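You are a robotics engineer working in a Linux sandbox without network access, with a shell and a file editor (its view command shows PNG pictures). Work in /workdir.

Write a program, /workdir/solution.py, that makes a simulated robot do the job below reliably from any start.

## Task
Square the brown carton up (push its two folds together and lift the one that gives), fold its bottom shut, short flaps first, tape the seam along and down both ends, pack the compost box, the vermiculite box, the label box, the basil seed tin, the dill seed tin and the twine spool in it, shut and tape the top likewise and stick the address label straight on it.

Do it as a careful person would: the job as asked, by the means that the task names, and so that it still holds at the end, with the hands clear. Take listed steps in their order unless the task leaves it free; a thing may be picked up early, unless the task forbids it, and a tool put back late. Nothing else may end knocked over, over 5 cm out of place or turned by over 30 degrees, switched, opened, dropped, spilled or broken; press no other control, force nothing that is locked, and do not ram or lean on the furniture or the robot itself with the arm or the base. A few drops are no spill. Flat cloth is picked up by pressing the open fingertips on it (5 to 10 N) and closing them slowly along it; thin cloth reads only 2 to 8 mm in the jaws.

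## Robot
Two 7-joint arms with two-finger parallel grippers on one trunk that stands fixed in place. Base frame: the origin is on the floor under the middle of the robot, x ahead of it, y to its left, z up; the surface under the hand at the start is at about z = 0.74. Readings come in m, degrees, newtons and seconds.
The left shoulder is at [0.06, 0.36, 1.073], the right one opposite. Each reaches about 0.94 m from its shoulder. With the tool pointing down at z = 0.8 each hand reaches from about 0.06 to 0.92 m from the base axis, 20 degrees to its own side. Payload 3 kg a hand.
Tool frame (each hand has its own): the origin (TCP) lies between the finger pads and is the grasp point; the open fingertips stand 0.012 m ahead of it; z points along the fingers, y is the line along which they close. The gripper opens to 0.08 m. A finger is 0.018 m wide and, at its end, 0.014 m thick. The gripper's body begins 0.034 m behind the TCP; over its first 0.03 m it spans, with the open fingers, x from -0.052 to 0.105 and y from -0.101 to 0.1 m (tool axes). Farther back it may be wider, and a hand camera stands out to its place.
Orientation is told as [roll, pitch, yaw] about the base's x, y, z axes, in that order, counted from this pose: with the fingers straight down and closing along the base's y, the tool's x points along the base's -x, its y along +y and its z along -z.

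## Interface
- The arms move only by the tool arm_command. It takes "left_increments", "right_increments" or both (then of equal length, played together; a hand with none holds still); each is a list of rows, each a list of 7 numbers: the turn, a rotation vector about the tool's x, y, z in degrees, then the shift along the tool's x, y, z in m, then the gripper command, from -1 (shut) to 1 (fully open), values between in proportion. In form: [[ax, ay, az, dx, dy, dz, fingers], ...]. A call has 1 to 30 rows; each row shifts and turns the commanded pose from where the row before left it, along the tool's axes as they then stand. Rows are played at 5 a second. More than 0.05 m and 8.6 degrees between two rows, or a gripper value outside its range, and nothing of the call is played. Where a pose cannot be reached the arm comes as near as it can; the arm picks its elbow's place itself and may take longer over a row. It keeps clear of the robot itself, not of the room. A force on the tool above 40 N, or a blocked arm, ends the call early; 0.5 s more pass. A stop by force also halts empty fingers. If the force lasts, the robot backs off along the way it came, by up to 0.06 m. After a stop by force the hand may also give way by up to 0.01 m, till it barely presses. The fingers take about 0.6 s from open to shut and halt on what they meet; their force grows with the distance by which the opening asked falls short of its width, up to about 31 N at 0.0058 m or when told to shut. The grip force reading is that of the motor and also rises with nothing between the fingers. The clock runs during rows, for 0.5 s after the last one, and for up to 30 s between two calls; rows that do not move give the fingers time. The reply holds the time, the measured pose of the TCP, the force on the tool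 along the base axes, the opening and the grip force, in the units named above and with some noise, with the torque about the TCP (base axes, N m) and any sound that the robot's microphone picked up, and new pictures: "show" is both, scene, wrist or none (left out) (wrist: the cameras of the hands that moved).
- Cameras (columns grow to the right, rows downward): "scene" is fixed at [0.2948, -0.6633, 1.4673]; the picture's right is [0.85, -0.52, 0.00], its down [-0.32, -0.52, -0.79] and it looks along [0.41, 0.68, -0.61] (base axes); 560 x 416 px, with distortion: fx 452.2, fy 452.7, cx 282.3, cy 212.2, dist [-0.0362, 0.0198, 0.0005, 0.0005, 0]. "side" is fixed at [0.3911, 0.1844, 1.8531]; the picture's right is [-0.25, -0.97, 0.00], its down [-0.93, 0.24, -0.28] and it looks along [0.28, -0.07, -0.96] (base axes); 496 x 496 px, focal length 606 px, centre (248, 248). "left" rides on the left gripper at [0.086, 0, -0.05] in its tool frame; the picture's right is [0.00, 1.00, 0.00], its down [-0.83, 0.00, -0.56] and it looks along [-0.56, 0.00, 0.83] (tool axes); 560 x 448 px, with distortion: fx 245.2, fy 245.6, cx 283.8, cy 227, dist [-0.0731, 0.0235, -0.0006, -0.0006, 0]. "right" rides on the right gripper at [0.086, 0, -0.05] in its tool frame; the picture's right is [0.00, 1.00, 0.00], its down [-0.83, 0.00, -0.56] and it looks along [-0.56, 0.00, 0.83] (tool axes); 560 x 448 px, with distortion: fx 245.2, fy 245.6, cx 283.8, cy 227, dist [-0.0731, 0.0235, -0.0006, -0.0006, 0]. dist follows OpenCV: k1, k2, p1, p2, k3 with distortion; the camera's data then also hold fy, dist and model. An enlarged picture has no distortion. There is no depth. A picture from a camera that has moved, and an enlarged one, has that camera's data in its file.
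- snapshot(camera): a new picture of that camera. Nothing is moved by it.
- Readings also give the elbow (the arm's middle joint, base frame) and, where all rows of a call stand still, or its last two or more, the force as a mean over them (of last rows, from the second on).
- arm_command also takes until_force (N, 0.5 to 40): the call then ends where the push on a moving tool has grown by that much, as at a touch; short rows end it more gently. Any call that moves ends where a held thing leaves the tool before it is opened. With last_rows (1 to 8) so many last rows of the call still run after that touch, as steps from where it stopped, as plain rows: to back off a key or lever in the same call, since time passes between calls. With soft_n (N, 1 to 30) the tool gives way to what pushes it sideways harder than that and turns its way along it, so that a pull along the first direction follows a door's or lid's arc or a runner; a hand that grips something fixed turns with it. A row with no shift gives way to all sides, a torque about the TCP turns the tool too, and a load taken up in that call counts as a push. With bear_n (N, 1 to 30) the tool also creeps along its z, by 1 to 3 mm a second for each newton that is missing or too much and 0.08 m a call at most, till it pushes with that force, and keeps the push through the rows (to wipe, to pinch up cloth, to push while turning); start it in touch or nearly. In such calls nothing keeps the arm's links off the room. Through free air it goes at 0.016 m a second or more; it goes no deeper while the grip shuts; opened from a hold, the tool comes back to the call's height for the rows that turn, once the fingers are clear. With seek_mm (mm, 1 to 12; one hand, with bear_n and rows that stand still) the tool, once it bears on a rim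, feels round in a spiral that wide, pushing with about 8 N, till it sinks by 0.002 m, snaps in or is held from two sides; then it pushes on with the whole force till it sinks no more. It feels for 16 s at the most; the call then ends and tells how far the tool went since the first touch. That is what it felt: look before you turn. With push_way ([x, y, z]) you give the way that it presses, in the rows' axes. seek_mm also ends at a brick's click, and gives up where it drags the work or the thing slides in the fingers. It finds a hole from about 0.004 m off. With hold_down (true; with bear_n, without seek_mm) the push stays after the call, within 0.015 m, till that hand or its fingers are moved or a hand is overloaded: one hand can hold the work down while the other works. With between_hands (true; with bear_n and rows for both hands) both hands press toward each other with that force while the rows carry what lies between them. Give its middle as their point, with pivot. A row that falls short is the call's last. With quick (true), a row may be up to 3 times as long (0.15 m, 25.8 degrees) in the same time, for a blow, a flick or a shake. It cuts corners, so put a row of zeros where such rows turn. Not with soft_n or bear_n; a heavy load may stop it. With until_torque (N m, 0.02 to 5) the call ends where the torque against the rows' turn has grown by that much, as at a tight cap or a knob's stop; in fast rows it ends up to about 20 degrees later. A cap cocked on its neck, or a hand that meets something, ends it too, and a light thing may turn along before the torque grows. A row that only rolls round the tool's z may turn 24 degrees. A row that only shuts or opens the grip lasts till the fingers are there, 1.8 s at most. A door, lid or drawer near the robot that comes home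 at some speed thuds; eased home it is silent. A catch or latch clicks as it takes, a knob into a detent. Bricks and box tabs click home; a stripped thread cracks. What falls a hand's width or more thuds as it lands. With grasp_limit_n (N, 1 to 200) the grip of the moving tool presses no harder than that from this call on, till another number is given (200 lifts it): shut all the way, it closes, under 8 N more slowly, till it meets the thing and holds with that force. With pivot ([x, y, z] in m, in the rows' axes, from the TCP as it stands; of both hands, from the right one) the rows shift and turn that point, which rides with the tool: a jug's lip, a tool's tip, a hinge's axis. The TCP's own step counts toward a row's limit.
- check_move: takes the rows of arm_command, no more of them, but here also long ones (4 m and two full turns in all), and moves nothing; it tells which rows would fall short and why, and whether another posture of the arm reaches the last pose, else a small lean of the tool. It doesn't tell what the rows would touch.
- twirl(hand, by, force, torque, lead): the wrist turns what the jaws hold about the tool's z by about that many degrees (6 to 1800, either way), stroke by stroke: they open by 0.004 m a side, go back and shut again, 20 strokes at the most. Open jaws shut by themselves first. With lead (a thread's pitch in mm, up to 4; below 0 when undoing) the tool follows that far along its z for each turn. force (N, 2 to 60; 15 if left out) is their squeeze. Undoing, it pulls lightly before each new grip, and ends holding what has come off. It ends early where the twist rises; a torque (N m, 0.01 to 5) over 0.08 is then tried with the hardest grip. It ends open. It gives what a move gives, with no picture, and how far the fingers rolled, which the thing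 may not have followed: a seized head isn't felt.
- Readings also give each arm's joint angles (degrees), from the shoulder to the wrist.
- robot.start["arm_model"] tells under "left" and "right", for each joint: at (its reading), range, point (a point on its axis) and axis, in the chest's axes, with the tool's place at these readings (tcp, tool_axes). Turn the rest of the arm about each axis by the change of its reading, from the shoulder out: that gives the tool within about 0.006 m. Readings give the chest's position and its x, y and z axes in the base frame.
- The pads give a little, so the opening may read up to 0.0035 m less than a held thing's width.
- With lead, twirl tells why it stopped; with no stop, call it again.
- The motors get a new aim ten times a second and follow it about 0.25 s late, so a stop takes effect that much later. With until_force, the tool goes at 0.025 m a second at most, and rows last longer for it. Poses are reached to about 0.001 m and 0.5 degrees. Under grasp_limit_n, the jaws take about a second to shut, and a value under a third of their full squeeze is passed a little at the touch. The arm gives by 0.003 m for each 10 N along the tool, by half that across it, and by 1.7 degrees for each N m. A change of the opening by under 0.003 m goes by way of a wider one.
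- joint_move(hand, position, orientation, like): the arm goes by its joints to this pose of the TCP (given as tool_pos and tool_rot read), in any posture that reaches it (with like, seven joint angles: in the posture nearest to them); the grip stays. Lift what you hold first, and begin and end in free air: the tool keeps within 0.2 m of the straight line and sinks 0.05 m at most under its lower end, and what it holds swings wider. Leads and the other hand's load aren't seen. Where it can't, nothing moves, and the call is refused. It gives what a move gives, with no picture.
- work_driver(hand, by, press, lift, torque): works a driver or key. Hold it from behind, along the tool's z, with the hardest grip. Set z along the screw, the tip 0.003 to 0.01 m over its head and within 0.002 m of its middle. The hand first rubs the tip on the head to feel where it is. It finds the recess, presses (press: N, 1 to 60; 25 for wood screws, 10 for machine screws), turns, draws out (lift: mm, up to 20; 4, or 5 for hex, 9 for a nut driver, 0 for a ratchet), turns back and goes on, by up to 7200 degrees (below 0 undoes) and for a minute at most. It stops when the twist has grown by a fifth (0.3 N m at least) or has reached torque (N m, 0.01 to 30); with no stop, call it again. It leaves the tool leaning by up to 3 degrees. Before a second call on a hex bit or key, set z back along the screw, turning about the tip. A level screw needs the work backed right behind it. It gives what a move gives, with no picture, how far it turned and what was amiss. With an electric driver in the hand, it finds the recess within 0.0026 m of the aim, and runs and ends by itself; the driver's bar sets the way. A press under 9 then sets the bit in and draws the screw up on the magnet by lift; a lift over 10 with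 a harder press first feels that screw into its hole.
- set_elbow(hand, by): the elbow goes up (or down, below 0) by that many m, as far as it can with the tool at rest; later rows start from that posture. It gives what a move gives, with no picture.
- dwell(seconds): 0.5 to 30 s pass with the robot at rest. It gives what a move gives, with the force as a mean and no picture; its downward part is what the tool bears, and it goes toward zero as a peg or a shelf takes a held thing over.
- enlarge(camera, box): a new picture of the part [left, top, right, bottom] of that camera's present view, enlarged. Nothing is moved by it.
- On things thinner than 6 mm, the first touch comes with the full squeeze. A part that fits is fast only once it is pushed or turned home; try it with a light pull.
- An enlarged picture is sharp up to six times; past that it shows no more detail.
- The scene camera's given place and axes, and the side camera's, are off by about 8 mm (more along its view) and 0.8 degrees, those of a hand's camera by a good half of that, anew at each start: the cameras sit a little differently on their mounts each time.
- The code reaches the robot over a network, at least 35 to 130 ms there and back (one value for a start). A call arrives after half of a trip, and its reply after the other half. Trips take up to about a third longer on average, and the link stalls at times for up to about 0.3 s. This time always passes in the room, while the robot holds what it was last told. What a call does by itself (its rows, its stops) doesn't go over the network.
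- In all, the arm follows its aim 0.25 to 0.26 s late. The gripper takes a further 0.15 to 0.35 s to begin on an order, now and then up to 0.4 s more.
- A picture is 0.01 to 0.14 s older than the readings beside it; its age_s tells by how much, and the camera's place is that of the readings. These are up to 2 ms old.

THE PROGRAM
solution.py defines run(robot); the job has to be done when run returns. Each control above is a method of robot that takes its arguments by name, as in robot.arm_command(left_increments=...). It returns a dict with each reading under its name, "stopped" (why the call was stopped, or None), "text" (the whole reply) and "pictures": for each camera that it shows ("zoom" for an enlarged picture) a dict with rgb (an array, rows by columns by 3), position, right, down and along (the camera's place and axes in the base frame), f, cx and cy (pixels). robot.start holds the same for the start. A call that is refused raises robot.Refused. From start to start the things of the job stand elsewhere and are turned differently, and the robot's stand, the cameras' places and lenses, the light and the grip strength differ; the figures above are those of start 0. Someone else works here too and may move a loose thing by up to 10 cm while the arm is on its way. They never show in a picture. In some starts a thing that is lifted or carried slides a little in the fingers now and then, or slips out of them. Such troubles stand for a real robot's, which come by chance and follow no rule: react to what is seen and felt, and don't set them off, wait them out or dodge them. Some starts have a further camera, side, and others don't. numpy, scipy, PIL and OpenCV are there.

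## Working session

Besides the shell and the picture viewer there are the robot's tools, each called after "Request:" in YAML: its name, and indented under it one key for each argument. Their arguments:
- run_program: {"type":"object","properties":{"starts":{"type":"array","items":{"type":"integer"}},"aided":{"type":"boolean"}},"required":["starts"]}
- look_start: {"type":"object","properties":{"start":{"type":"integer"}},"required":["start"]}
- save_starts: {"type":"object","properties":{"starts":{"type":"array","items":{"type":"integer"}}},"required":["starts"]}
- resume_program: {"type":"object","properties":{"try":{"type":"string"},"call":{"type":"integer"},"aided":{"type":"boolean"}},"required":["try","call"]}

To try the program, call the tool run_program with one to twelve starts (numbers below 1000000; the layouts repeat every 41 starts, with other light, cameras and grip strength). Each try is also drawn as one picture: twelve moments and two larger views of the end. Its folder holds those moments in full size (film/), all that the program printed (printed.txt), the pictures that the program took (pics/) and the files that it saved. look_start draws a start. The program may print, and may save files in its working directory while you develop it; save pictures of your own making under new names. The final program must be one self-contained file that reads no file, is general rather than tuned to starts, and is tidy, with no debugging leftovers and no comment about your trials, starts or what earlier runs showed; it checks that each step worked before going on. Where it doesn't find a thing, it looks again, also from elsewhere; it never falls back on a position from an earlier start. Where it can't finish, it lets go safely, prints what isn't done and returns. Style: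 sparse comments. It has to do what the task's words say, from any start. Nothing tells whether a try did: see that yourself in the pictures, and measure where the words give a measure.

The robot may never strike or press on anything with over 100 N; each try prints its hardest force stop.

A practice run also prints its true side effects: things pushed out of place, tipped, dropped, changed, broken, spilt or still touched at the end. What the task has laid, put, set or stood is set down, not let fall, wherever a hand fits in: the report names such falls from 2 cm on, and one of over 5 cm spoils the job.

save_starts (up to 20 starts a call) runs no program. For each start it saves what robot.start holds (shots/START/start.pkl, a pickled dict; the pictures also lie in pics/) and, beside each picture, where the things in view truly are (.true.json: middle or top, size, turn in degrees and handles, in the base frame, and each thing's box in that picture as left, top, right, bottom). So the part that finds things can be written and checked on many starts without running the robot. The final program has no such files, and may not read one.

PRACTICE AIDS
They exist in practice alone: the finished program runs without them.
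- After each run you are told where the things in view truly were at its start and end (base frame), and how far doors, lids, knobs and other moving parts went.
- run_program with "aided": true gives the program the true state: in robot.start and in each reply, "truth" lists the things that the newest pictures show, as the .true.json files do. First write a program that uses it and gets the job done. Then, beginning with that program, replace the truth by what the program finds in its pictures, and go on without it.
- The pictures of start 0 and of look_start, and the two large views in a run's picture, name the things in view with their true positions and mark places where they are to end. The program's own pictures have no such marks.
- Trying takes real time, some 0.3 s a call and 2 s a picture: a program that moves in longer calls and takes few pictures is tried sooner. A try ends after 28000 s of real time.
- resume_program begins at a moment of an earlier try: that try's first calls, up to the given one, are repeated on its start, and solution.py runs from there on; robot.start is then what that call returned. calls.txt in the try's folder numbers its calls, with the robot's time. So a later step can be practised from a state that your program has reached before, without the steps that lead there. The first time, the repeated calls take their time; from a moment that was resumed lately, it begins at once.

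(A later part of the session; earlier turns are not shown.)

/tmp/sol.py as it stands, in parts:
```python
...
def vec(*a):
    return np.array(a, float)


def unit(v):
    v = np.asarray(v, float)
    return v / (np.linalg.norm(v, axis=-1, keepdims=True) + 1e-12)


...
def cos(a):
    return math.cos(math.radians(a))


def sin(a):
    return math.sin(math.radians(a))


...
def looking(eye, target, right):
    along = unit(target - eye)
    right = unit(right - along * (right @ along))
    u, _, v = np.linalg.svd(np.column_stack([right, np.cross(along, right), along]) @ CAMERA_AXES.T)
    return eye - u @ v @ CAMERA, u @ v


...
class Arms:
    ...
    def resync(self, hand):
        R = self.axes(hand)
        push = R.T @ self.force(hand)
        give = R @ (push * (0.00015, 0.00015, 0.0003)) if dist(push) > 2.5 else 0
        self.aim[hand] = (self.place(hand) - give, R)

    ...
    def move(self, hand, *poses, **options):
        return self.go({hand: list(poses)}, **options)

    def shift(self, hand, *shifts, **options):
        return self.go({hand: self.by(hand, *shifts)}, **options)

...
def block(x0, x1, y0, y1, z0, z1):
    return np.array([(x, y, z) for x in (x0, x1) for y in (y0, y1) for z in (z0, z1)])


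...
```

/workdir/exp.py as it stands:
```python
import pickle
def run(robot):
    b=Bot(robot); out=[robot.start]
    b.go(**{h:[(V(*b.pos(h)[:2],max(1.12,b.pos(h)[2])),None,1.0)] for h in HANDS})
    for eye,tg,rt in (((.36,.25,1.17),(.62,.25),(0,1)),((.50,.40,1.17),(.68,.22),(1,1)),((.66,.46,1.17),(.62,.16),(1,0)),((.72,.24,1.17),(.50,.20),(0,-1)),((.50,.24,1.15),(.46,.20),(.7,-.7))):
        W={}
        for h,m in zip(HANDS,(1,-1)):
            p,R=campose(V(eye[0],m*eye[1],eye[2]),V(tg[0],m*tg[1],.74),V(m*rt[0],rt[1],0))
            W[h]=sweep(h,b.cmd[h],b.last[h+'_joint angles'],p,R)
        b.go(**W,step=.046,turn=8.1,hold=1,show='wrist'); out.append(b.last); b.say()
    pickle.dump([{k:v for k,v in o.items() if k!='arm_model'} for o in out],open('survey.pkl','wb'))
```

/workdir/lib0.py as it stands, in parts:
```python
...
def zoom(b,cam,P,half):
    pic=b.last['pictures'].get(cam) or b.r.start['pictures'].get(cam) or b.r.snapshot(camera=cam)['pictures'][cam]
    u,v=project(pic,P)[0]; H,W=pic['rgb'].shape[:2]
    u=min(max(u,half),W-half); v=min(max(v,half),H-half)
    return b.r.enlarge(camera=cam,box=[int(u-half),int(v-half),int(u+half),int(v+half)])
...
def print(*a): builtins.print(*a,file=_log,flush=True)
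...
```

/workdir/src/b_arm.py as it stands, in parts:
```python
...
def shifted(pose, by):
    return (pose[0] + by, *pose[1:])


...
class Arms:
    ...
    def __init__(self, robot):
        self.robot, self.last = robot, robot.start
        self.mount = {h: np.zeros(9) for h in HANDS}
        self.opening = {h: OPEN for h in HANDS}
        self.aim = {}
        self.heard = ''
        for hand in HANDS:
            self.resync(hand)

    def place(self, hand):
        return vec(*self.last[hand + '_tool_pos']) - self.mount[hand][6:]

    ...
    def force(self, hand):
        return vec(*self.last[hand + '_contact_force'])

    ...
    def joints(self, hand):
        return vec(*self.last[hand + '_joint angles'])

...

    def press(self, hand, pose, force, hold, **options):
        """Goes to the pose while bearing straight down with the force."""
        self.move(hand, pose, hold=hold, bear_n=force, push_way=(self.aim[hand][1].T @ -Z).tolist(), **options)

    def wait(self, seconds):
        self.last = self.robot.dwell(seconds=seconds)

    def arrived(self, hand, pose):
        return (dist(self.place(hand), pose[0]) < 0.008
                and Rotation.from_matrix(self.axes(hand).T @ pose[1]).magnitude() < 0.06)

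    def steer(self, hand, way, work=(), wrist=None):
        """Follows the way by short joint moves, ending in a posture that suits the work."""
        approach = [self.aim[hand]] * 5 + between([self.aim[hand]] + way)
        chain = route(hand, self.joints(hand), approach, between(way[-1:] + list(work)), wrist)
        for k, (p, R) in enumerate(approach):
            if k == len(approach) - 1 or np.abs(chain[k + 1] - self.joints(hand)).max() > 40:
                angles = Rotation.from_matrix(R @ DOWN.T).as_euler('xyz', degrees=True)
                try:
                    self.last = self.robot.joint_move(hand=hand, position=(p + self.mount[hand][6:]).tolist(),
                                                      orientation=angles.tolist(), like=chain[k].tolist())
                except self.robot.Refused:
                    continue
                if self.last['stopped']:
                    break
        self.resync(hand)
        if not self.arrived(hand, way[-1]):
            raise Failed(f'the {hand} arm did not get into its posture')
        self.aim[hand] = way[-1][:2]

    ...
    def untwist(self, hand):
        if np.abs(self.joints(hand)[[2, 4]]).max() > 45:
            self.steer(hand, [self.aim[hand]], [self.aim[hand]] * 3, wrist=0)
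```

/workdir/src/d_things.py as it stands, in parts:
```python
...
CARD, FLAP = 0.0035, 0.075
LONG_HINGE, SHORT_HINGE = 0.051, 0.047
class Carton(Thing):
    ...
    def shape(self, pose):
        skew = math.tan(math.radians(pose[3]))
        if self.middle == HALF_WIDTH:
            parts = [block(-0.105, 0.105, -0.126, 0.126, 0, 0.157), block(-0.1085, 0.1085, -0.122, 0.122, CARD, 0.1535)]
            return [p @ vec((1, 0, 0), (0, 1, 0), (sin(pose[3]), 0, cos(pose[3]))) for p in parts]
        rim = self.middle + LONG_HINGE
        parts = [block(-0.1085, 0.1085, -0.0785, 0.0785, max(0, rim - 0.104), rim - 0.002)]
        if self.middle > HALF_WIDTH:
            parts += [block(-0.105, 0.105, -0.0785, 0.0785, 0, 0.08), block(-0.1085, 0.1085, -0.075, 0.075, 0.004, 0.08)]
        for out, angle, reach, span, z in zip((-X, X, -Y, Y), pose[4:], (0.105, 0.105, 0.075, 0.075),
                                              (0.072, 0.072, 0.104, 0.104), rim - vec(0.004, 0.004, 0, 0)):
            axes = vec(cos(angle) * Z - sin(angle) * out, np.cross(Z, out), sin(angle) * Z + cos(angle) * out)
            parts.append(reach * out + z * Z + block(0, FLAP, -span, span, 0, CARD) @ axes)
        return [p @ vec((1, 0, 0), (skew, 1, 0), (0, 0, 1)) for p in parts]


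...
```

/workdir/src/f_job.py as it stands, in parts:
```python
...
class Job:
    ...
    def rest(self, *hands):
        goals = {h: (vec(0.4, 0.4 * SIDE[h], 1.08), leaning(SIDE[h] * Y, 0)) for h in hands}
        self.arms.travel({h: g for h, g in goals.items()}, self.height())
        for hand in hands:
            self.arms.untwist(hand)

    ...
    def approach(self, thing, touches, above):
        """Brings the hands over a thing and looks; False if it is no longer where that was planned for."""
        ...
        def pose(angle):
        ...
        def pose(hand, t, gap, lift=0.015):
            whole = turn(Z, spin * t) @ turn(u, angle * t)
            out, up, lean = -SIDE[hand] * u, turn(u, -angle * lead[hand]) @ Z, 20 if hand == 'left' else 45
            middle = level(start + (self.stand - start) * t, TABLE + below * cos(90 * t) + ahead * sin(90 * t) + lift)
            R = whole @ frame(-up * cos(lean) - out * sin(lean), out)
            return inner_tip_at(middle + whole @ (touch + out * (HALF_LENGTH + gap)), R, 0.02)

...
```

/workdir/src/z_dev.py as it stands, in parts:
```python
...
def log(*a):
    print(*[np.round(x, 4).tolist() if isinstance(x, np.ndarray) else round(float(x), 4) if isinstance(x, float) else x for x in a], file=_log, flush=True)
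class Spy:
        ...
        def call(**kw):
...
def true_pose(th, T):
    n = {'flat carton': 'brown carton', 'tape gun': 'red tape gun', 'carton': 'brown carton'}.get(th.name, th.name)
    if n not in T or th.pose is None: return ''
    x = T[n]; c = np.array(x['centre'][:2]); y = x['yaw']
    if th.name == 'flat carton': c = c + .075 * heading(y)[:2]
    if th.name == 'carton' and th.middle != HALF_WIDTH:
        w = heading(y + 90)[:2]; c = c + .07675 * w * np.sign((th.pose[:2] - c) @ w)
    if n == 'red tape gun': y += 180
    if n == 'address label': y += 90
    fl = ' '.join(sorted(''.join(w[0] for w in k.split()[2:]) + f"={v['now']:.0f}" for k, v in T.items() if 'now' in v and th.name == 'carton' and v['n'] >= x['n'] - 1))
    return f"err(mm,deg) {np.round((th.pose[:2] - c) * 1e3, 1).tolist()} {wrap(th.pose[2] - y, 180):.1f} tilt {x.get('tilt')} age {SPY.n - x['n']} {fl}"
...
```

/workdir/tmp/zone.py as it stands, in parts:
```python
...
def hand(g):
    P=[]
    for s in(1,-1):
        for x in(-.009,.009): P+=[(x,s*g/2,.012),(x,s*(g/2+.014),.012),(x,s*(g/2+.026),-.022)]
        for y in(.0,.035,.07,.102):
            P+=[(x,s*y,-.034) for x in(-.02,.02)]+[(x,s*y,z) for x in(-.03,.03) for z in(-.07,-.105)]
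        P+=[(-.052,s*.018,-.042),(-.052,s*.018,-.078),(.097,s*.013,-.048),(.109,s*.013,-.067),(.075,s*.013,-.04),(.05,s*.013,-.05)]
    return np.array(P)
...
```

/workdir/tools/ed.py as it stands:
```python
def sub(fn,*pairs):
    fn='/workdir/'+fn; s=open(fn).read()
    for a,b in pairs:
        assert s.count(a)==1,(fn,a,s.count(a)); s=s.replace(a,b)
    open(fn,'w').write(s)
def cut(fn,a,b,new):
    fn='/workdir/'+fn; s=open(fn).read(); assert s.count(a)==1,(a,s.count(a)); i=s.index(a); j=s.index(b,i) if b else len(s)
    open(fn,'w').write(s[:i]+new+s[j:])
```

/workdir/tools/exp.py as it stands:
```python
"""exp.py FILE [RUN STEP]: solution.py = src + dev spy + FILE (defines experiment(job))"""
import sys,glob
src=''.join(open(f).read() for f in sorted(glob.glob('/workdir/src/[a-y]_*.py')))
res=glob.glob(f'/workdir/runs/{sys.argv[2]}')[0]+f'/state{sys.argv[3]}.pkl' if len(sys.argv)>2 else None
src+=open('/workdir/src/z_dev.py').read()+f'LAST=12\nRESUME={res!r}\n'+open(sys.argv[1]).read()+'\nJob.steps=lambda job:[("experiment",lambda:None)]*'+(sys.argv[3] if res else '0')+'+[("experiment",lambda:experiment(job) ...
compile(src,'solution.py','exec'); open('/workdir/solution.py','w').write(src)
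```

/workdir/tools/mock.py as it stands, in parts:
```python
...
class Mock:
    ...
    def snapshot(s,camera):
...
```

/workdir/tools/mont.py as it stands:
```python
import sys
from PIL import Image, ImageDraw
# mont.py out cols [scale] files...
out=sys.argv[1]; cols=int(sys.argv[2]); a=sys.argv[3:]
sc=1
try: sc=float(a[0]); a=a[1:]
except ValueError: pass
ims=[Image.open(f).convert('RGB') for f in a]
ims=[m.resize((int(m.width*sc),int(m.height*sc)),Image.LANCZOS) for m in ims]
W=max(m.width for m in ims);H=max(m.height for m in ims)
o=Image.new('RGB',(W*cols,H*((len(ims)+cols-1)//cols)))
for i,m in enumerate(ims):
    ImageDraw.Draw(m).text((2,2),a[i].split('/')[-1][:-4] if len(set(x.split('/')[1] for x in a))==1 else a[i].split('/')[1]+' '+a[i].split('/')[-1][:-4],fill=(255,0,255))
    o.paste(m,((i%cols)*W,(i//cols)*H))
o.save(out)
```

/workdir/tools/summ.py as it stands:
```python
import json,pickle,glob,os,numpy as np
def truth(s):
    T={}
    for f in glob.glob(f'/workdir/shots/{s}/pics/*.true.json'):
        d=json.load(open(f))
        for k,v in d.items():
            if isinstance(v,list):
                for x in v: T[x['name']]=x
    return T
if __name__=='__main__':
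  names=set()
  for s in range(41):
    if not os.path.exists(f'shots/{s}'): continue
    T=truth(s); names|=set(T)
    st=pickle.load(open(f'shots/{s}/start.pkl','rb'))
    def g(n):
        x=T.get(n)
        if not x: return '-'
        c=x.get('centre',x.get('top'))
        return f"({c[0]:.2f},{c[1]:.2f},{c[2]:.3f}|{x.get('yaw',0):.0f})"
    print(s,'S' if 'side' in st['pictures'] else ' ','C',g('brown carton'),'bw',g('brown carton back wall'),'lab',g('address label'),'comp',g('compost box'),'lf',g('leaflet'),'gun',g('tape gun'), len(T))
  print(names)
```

View /workdir/tmp/a.png

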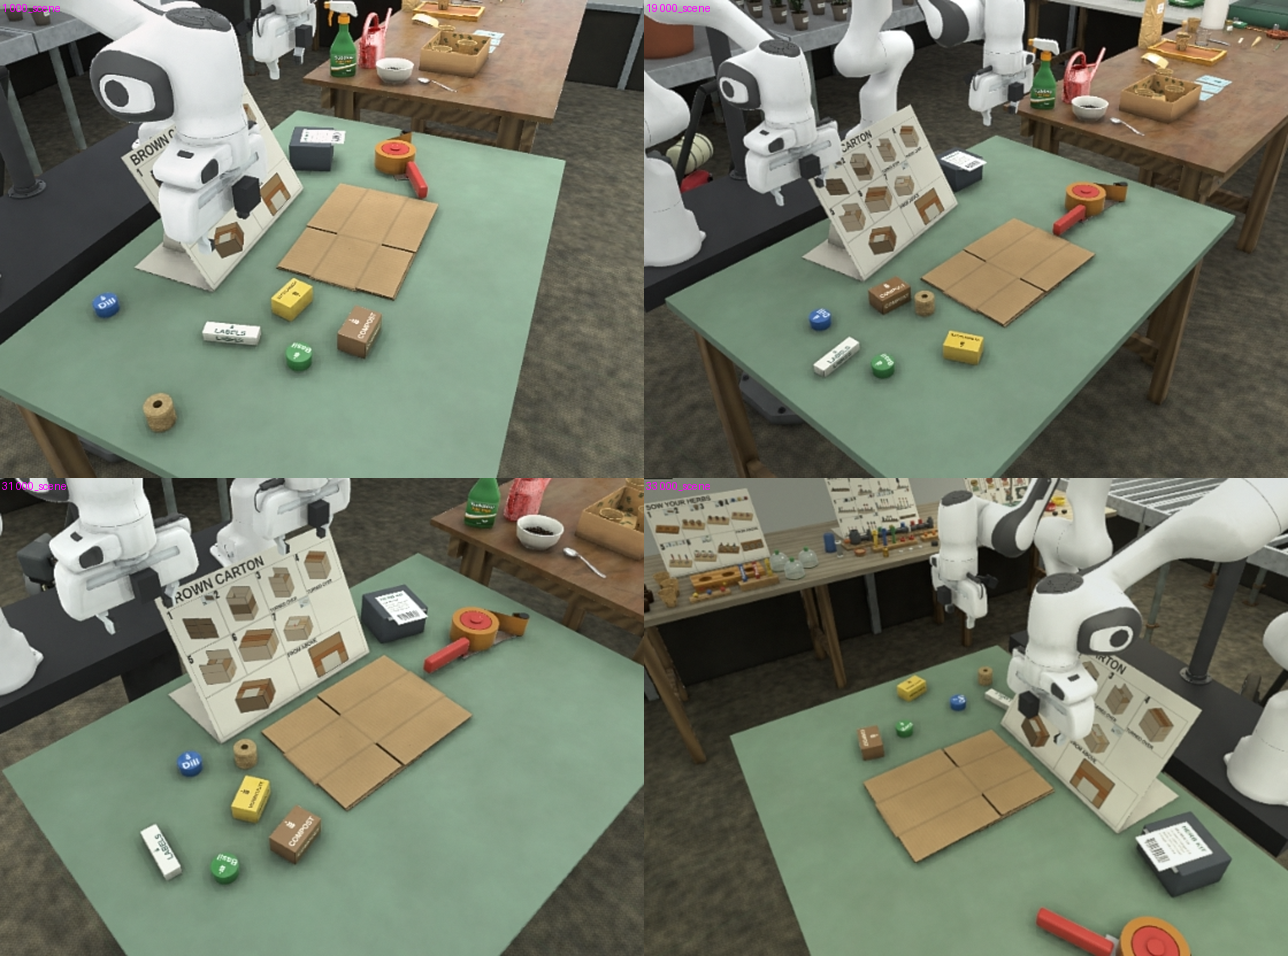

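```bash
cd /workdir
cat > tmp/e1.py <<'E'
def experiment(job):
    arms=job.arms; arms.resync('right'); arms.resync('left'); arms.opening['right']=0
    def rep(*cs):
        for c in cs: SPY.snapshot(camera=c)
        log(SPY.T['red tape gun'])
    rep('right','scene')
    arms.move('left',looking(vec(0.42,-0.05,1.0),vec(0.39,-0.5,0.78),-X))
    rep('left')
    arms.shift('right',-0.032*Z,step=0.01,hold=2)
    rep('right','left')
    arms.shift('right',0.08*Z,step=0.01,hold=2)
    rep('right')
    job.rest('left')
    SPY.set_elbow(hand='left',by=-0.2)
    SPY.set_elbow(hand='left',by=0.4)
    SPY.set_elbow(hand='right',by=0.4)
E
python3 tools/exp.py tmp/e1.py 045_start9 1
```

```text
(no output)
```

Request:
resume_program:
  try: "045_start9"
  call: 27
  aided: true

```text
start 9: the program ran to its end; ended at 65 s after 13 calls; force stops 0; side effects: kit gun is still touched; picture: runs/048_start9/film.png
truly, at the start (base frame, m): brown carton middle [0.655, 0.029, 0.742], turned 163.0 degrees; compost box middle [0.48, 0.283, 0.76], turned -25.0 degrees; brown carton inside top [0.668, 0.071, 0.818], turned 163.0 degrees; vermiculite box middle [0.562, 0.397, 0.758], turned 34.0 degrees; label box middle [0.741, 0.434, 0.75], turned -97.0 degrees; basil seed tin middle [0.672, 0.252, 0.752], turned 76.0 degrees; dill seed tin middle [0.527, 0.51, 0.752], turned 123.0 degrees; twine spool middle [0.589, 0.299, 0.76], turned -178.0 degrees; address label middle [0.809, -0.262, 0.815], turned -63.0 degrees; brown carton right bottom flap middle [0.507, 0.161, 0.744], turned to -0.0 degrees (shut 90.0, open 0.0); brown carton back bottom flap middle [0.537, 0.157, 0.751], turned to 0.0 degrees (shut 90.0, open 0.0); brown carton back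 top flap middle [0.486, -0.014, 0.751], turned to 0.0 degrees (shut 90.0, open 0.0); brown carton front top flap middle [0.629, -0.057, 0.742], turned to 0.0 degrees (shut 90.0, open 0.0); brown carton left top flap middle [0.659, -0.061, 0.748], turned to 0.0 degrees (shut 90.0, open 0.0); brown carton right wall middle [0.482, 0.08, 0.744], turned to 2.0 degrees (shut 90.0, open 0.0); brown carton back wall middle [0.511, 0.071, 0.751], turned to 178.0 degrees (shut 90.0, open 0.0)
truly, at the end (base frame, m): brown carton middle [0.655, 0.029, 0.742], turned 163.0 degrees; compost box middle [0.48, 0.283, 0.76], turned -25.0 degrees; brown carton inside top [0.668, 0.071, 0.818], turned 163.0 degrees; vermiculite box middle [0.562, 0.397, 0.758], turned 34.0 degrees; label box middle [0.741, 0.434, 0.75], turned -97.0 degrees; basil seed tin middle [0.672, 0.252, 0.752], turned 76.0 degrees; dill seed tin middle [0.527, 0.51, 0.752], turned 123.0 degrees; twine spool middle [0.589, 0.299, 0.76], turned -178.0 degrees; address label middle [0.809, -0.262, 0.815], turned -63.0 degrees; red tape gun middle [0.419, -0.457, 0.891], turned -83.0 degrees; teaspoon middle [0.59, -0.7, 0.857], turned -15.0 degrees; brown carton back bottom flap middle [0.537, 0.157, 0.751], turned to 0.0 degrees (shut 90.0, open 0.0); brown carton back top flap middle [0.486, -0.014, 0.751], turned to 0.0 degrees (shut 90.0, open 0.0); bowl of vermiculite middle [0.73, -0.7, 0.875], turned -90.0 degrees
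truly, parts that move: brown carton right bottom flap turns from 90 (shut) to 0 (open) degrees: -0 at the start, -0 to -0 on the way, -0 at the end; brown carton back bottom flap turns from 90 (shut) to 0 (open) degrees: 0 at the start, 0 to 0 on the way, 0 at the end; brown carton back top flap turns from 90 (shut) to 0 (open) degrees: 0 at the start, 0 to 0 on the way, 0 at the end; brown carton front top flap turns from 90 (shut) to 0 (open) degrees: 0 at the start, 0 to 0 on the way, 0 at the end; brown carton left top flap turns from 90 (shut) to 0 (open) degrees: 0 at the start, 0 to 0 on the way, 0 at the end; brown carton right wall turns from 90 (shut) to 0 (open) degrees: 2 at the start, 2 to 2 on the way, 2 at the end; brown carton back wall turns from 90 (shut) to 0 (open) degrees: 178 at the start, 178 to 178 on the way, 178 at the end; brown carton left wall turns from 90 (shut) to 0 (open) degrees: 2 at the start, 2 to 2 on the way, 2 at the end
```

```bash
cd /workdir; r=$(ls -d runs/048*); sed -E 's/<lambda>:[0-9]*>//g' $r/log.txt | cut -c1-250; python3 tools/mont.py tmp/a.png 3 0.8 $(ls $r/pics/*.png | tail -6)
```

```text
===== 1 experiment call 19
20 experiment:1714>rep:1712 PIC right
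21 experiment:1714>rep:1712 PIC scene
{'name': 'red tape gun', 'centre': [0.418, -0.459, 0.84], 'size': [0.307, 0.125, 0.058], 'yaw': -83.0, 'tilt': 16, 'foot_top_z': [0.769, 0.912], 'handles': [[0.39, -0.372, 0.814]], 'n': 21}
22 48.6 experiment:1715 |l [0.416,-0.113,0.926] F[0.0,0.5,-0.6] g0.080 q[6,33,31,131,116,75,12]
23 experiment:1716>rep:1712 PIC left
{'name': 'red tape gun', 'centre': [0.418, -0.459, 0.84], 'size': [0.307, 0.125, 0.058], 'yaw': -83.0, 'tilt': 17, 'foot_top_z': [0.768, 0.912], 'handles': [[0.389, -0.372, 0.813]], 'n': 23}
24 50.5 experiment:1717 |r [0.397,-0.42,0.803] F[-0.6,-1.2,20.9] g0.022 q[1,7,-10,159,-76,24,-33]
25 experiment:1718>rep:1712 PIC right
26 experiment:1718>rep:1712 PIC left
{'name': 'red tape gun', 'centre': [0.419, -0.456, 0.819], 'size': [0.307, 0.125, 0.058], 'yaw': -83.0, 'tilt': 24, 'foot_top_z': [0.728, 0.909], 'handles': [[0.391, -0.374, 0.78]], 'n': 26}
27 53.3 experiment:1719 |r [0.397,-0.42,0.876] F[0.2,-0.6,-4.3] g0.022 q[2,-10,-9,165,-56,32,-53]
28 experiment:1720>rep:1712 PIC right
{'name': 'red tape gun', 'centre': [0.419, -0.457, 0.891], 'size': [0.307, 0.125, 0.058], 'yaw': -83.0, 'tilt': 23, 'foot_top_z': [0.804, 0.979], 'handles': [[0.391, -0.373, 0.854]], 'n': 28}
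29 59.4 experiment:1721>rest:980>travel:333 |l [0.402,0.399,1.082] F[0.3,0.5,0.0] g0.080 q[-15,-38,8,152,5,66,-101]
30 62.1 experiment:1722 |l [0.402,0.399,1.081] F[-0.2,0.6,0.7] g0.080 q[72,-81,-55,146,-55,101,-46]
31 64.2 experiment:1723 |l [0.402,0.398,1.082] F[-0.1,-1.4,0.7] g0.080 q[14,-40,-19,152,-13,67,-86] 
      ! ['left hand out of reach, approached as far as the arm can: row 1']
32 65.1 experiment:1724 |r [0.397,-0.42,0.876] F[0.1,0.6,-4.7] g0.022 q[2,-10,-9,165,-56,32,-53] 
      ! ['right hand out of reach, approached as far as the arm can: row 1']
      cpu 0.1
```

View /workdir/tmp/a.png

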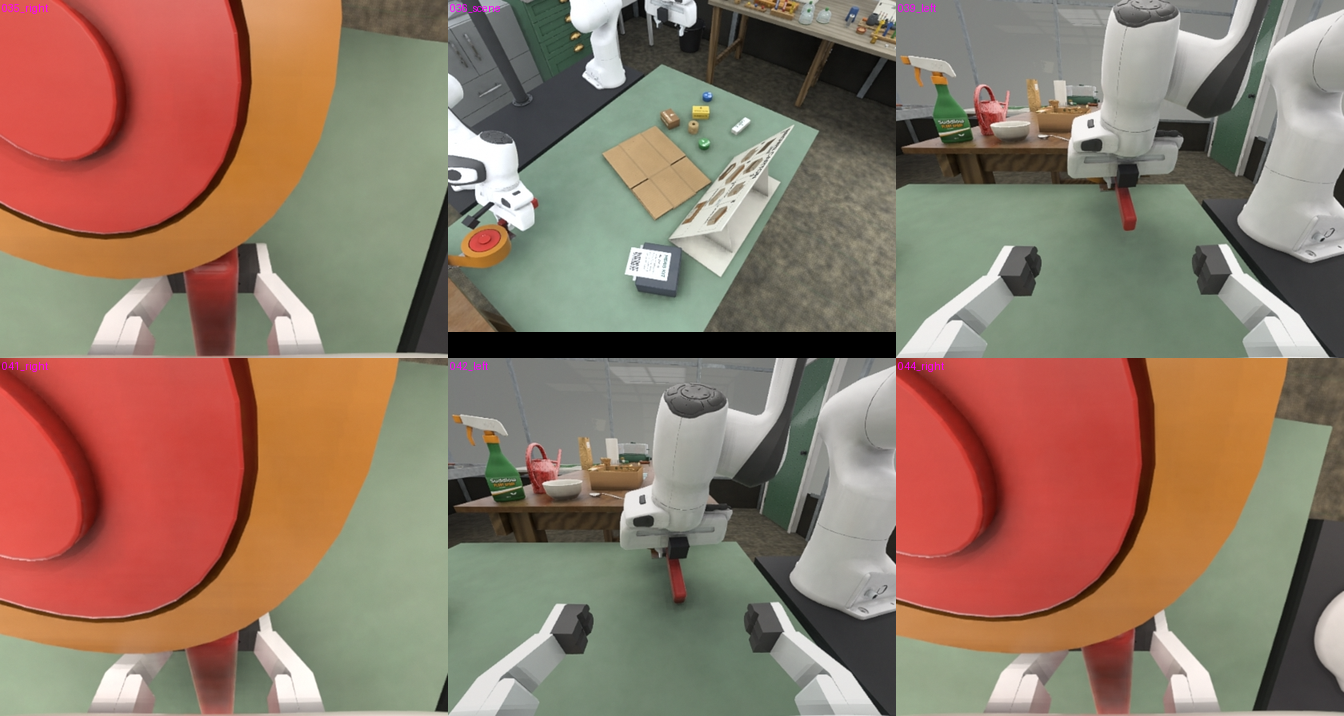

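```bash
cd /workdir
cat > tmp/p1.py <<'E'
from ed import *
sub('src/b_arm.py',
('''    def press(self, hand, pose, force, hold, **options):
        """Goes to the pose while bearing straight down with the force."""
        self.move(hand, pose, hold=hold, bear_n=force, push_way=(self.aim[hand][1].T @ -Z).tolist(), **options)
''','''    def press(self, hand, pose, force, hold, **options):
        """Goes to the pose while bearing straight down with the force."""
        self.move(hand, pose, hold=hold, bear_n=force, push_way=(self.aim[hand][1].T @ -Z).tolist(), **options)

    def touch(self, hand, pose, way, force, step=0.004):
        """Feels along the way for what is expected at the pose; tells how far beyond it that lay (inf: nowhere)."""
        beyond = -np.inf
        for _ in range(4):
            if not self.move(hand, shifted(pose, way), step=step, until_force=force):
                return np.inf
            before, beyond = beyond, (self.place(hand) - pose[0]) @ unit(way)
            if beyond > -0.004 or beyond - before < 0.0015:
                break
        return beyond
'''),
('''        self.resync(hand)
        if not self.arrived(hand, way[-1]):
            raise''','''                reached = k
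        self.resync(hand)
        if not self.last['stopped'] and not self.arrived(hand, way[-1]):
            self.move(hand, *approach[reached + 1:], way[-1], hold=1)
        if not self.arrived(hand, way[-1]):
            raise'''),
('''        for k, (p, R) in enumerate(approach):
''','''        reached = 0
        for k, (p, R) in enumerate(approach):
'''),
('''        if np.abs(self.joints(hand)[[2, 4]]).max() > 45:
            self.steer(hand, [self.aim[hand]], [self.aim[hand]] * 3, wrist=0)
''','''        if abs(self.joints(hand)[2]) > 45:
            self.last = self.robot.set_elbow(hand=hand, by=0.4)
            self.resync(hand)
'''))
cut('src/d_things.py','''        rim = self.middle + LONG_HINGE
''','''        return [p @ vec((1, 0, 0), (skew''','''        rim = self.middle + LONG_HINGE - 0.0015
        parts = [block(-0.105, 0.105, -0.0785, 0.0785, 0, rim), block(-0.1085, 0.1085, -0.075, 0.075, 0.004, rim - 0.003)]
        for out, angle, reach, span, z in zip((-X, X, -Y, Y), pose[4:], (0.1065, 0.1065, 0.0765, 0.0765),
                                              (0.072, 0.072, 0.1025, 0.1025), rim - vec(0.004, 0.004, 0, 0)):
            axes = vec(cos(angle) * Z - sin(angle) * out, np.cross(Z, out), sin(angle) * Z + cos(angle) * out)
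            parts.append(reach * out + z * Z + block(0, FLAP + 0.001, -span, span, 0, CARD) @ axes)
''')
E
PYTHONPATH=tools python3 tmp/p1.py; cat tools/ed.py; sed -n '/^class Carton/,/^GUN_MID/p' src/d_things.py; cat tmp/lay.py | head -40; grep -h "heard" runs/03[1-9]*/log.txt runs/04[01]*/log.txt | sort | uniq -c
```

```text
def sub(fn,*pairs):
    fn='/workdir/'+fn; s=open(fn).read()
    for a,b in pairs:
        assert s.count(a)==1,(fn,a,s.count(a)); s=s.replace(a,b)
    open(fn,'w').write(s)
def cut(fn,a,b,new):
    fn='/workdir/'+fn; s=open(fn).read(); assert s.count(a)==1,(a,s.count(a)); i=s.index(a); j=s.index(b,i) if b else len(s)
    open(fn,'w').write(s[:i]+new+s[j:])
class Carton(Thing):
    """The opened carton; after the yaw its pose holds its skew and the angles of the upper flaps (90: shut)."""

    def __init__(self):
        super().__init__('carton', BROWN, None, 180, face=[slab(0.217, 0.157, 0.005)])
        self.middle = HALF_WIDTH

    def expect(self, place, yaw, middle, short=0, long=0):
        self.middle = middle
        self.face = [slab(0.217, 0.25 if middle == HALF_WIDTH else 0.157, 0.005)]
        self.pose = vec(place[0], place[1], yaw, 0, short, short, long, long)

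    def shape(self, pose):
        skew = math.tan(math.radians(pose[3]))
        if self.middle == HALF_WIDTH:
            parts = [block(-0.105, 0.105, -0.126, 0.126, 0, 0.157), block(-0.1085, 0.1085, -0.122, 0.122, CARD, 0.1535)]
            return [p @ vec((1, 0, 0), (0, 1, 0), (sin(pose[3]), 0, cos(pose[3]))) for p in parts]
        rim = self.middle + LONG_HINGE - 0.0015
        parts = [block(-0.105, 0.105, -0.0785, 0.0785, 0, rim), block(-0.1085, 0.1085, -0.075, 0.075, 0.004, rim - 0.003)]
        for out, angle, reach, span, z in zip((-X, X, -Y, Y), pose[4:], (0.1065, 0.1065, 0.0765, 0.0765),
                                              (0.072, 0.072, 0.1025, 0.1025), rim - vec(0.004, 0.004, 0, 0)):
            axes = vec(cos(angle) * Z - sin(angle) * out, np.cross(Z, out), sin(angle) * Z + cos(angle) * out)
            parts.append(reach * out + z * Z + block(0, FLAP + 0.001, -span, span, 0, CARD) @ axes)
        return [p @ vec((1, 0, 0), (skew, 1, 0), (0, 0, 1)) for p in parts]


GUN_MIDDLE = vec(0.139, -0.0515, 0)  # from the roller, whose x runs toward the handle's end
import sys; sys.path.insert(0,'/workdir/tools')
from summ import truth
import numpy as np, cv2
def draw(ss,fn):
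    S=600; im=np.full((int(1.4*S),int(1.1*S),3),255,np.uint8)
    px=lambda p:(int(p[0]*S),int((0.7-p[1])*S))
    for k in range(0,12):
        cv2.line(im,px((k/10,-.7)),px((k/10,.7)),(225,225,225)); cv2.putText(im,str(k/10),px((k/10,-.69)),0,.35,(0,0,0))
    for k in range(-7,8):
        cv2.line(im,px((0,k/10)),px((1.1,k/10)),(225,225,225)); cv2.putText(im,str(k/10),px((0,k/10)),0,.35,(0,0,0))
    for s in ss:
        T=truth(s)
        for n,x in T.items():
            if 'size' not in x or 'centre' not in x: continue
            c=np.array(x['centre'][:2]); a=np.radians(x['yaw']); u=np.array([np.cos(a),np.sin(a)]); v=np.array([-u[1],u[0]]); L,W=x['size'][:2]
            col=(0,140,0)
            if n=='brown carton': c=c+0.075*u; L,W=.36,.25; col=(120,200,240)
            if 'gun' in n: col=(0,0,255)
            if 'address' in n: col=(200,0,0)
            if 'leaflet' in n: col=(130,130,130)
            cv2.polylines(im,[np.array([px(c+i*L/2*u+j*W/2*v) for i,j in((1,1),(1,-1),(-1,-1),(-1,1))])],True,col,1)
    return im
fl=(1,19,31,33)
cv2.imwrite('tmp/a.png',np.hstack([draw([s for s in range(41) if s not in fl],''),draw(fl,'')]))
     11    ! ['heard: rip']
      7    ! ['heard: rip, rip']
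      1    ! ['heard: rip, snap, rip']
      3    ! ['heard: snap']
      1    ! ['heard: snap, rip, rip']
```

```bash
cd /workdir; grep -v "^ *\(l\|r\)\? *$" runs/039_start0/log.txt | grep -n "E1\|top\|E2\|heard\|cut" | cut -c1-150 | head -50
```

```text
14:{'name': 'brown carton inside', 'top': [0.462, -0.035, 0.749], 'size': [0.198, 0.138], 'yaw': -53.0}
21:   ! ['heard: rip']
23:   ! ['heard: snap, rip, rip']
25:   ! ['heard: rip']
28:   ! ['heard: rip, rip']
33:   ! ['heard: rip, rip']
34:top0.09 714.1 roller [-0.1289, -0.0007, 0.014, -8.1798] Fs,n,z [-0.4 -0.1  6.8] Tn 0.5 [-74, 82, 93, 150, -141, 41, 76] [-4.9  2.3 16. ]
35:   ! ['heard: rip']
36:top0.12 717.5 roller [-0.1024, -0.0, 0.014, 2.5835] Fs,n,z [-0.7  1.2  6.8] Tn 0.15 [-66, 77, 98, 153, -142, 53, 78] [-4.2  1.3 17.2]
37:   ! ['heard: rip, rip']
38:top0.15 721.2 roller [-0.0722, 0.0, 0.0136, 14.6692] Fs,n,z [-0.8  0.8  6.8] Tn -0.08 [-54, 69, 102, 153, -139, 67, 80] [-3.8  2.4 16.5]
39:   ! ['heard: rip']
40:top0.18 724.8 roller [-0.0404, 0.0001, 0.0128, 25.8563] Fs,n,z [-0.3  0.   6.1] Tn -0.22 [-38, 60, 101, 150, -135, 79, 80] [-3.8  3.3 15.3]
41:   ! ['heard: rip, rip']
42:top0.21 728.5 roller [-0.0111, 0.0001, 0.0121, 38.3092] Fs,n,z [0.7 0.2 7.1] Tn -0.23 [-20, 51, 95, 144, -130, 89, 78] [-4.3  3.5 14.7]
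43:E2 0.002 0.011 730.7 roller [0.0006, 0.0002, 0.0107, 44.3392] Fs,n,z [0.8 0.7 3.3] Tn 0.06 [-10, 48, 90, 140, -128, 93, 77] [-3.6  1.2 14.5]
44:E2 0.008 0.008 732.8 roller [0.0069, -0.0005, 0.0061, 51.0185] Fs,n,z [-0.6 -1.3 -0.4] Tn 0.24 [0, 47, 83, 136, -127, 97, 74] [-3.7  2.  15.4]
45:E2 0.0115 0.001 735.0 roller [0.0113, -0.0005, 0.0008, 59.3453] Fs,n,z [3.9 0.5 3.6] Tn 0.17 [11, 48, 75, 132, -128, 102, 70] [-3.7  0.6 15. ]
46:   ! ['heard: rip']
47:E2 0.0105 -0.008 736.8 roller [0.013, -0.0004, -0.0133, 63.1032] Fs,n,z [ 5.  -0.3 -0.9] Tn 0.82 [17, 49, 70, 130, -128, 104, 69] [-1.4 -0.2 15.7]
48:E2 0.008 -0.012 738.0 roller [0.0115, -0.0005, -0.017, 62.9724] Fs,n,z [ 6.2  0.2 -0.3] Tn 0.87 [16, 49, 70, 130, -129, 104, 70] [-1.9 -0.4 15.5]
49:   ! ['heard: rip']
50:E2 0.007 -0.03 739.9 roller [0.0103, 0.0002, -0.0352, 62.9724] Fs,n,z [ 6.2 -0.7  0.8] Tn 0.85 [18, 52, 68, 130, -130, 105, 71] [-2.  -1.1 14.8]
51:   ! ['heard: rip, snap, rip']
52:E2 0.007 -0.058 741.9 roller [0.0102, -0.0, -0.0645, 62.9724] Fs,n,z [ 5.6 -0.3 -0.1] Tn 0.9 [21, 54, 64, 129, -132, 106, 73] [-1.6 -1.1 14.8]
53:   ! ['heard: snap']
```

```bash
cd /workdir; ls runs/040_start0/pics | tail -24 | tr '\n' ' '; python3 tools/mont.py tmp/a.png 3 0.9 $(ls runs/040_start0/pics/*.png | tail -9)
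```

```text
434_right.json 434_right.png 435_zoom.json 435_zoom.png 438_side.json 438_side.png 439_zoom.json 439_zoom.png 443_side.json 443_side.png 444_zoom.json 444_zoom.png 445_right.json 445_right.png 446_zoom.json 446_zoom.png 448_right.json 448_right.png 449_zoom.json 449_zoom.png 450_left.json 450_left.png 451_zoom.json 451_zoom.png 
```

View /workdir/tmp/a.png

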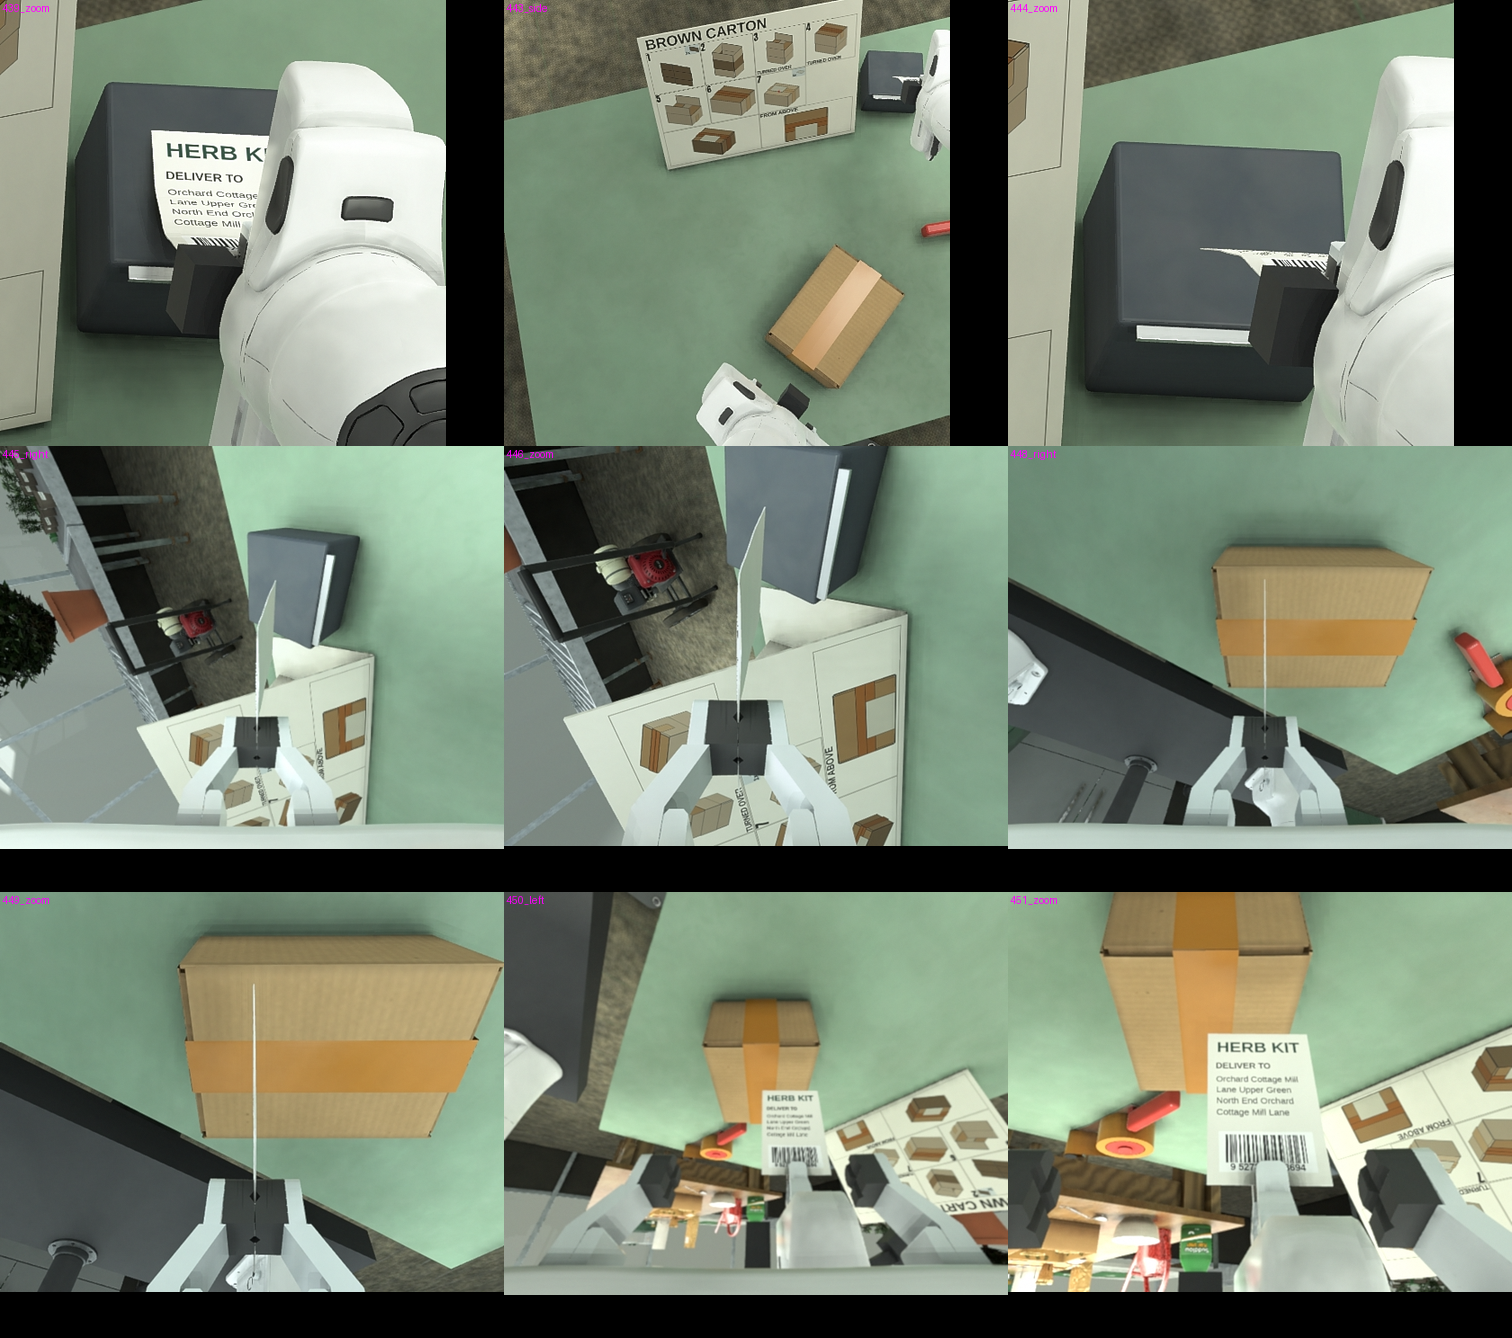

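```bash
cd /workdir; ls runs/001*/pics | head -30 | tr '\n' ' '; python3 - <<'E'
import cv2,glob
im=cv2.imread('runs/040_start0/pics/446_zoom.png'); print(im.shape)
fs=sorted(glob.glob('runs/00[12]*/pics/*zoom.png')); print(fs)
E
```

```text
(445, 560, 3)
[]ls: cannot access 'runs/001*/pics': No such file or directory
```

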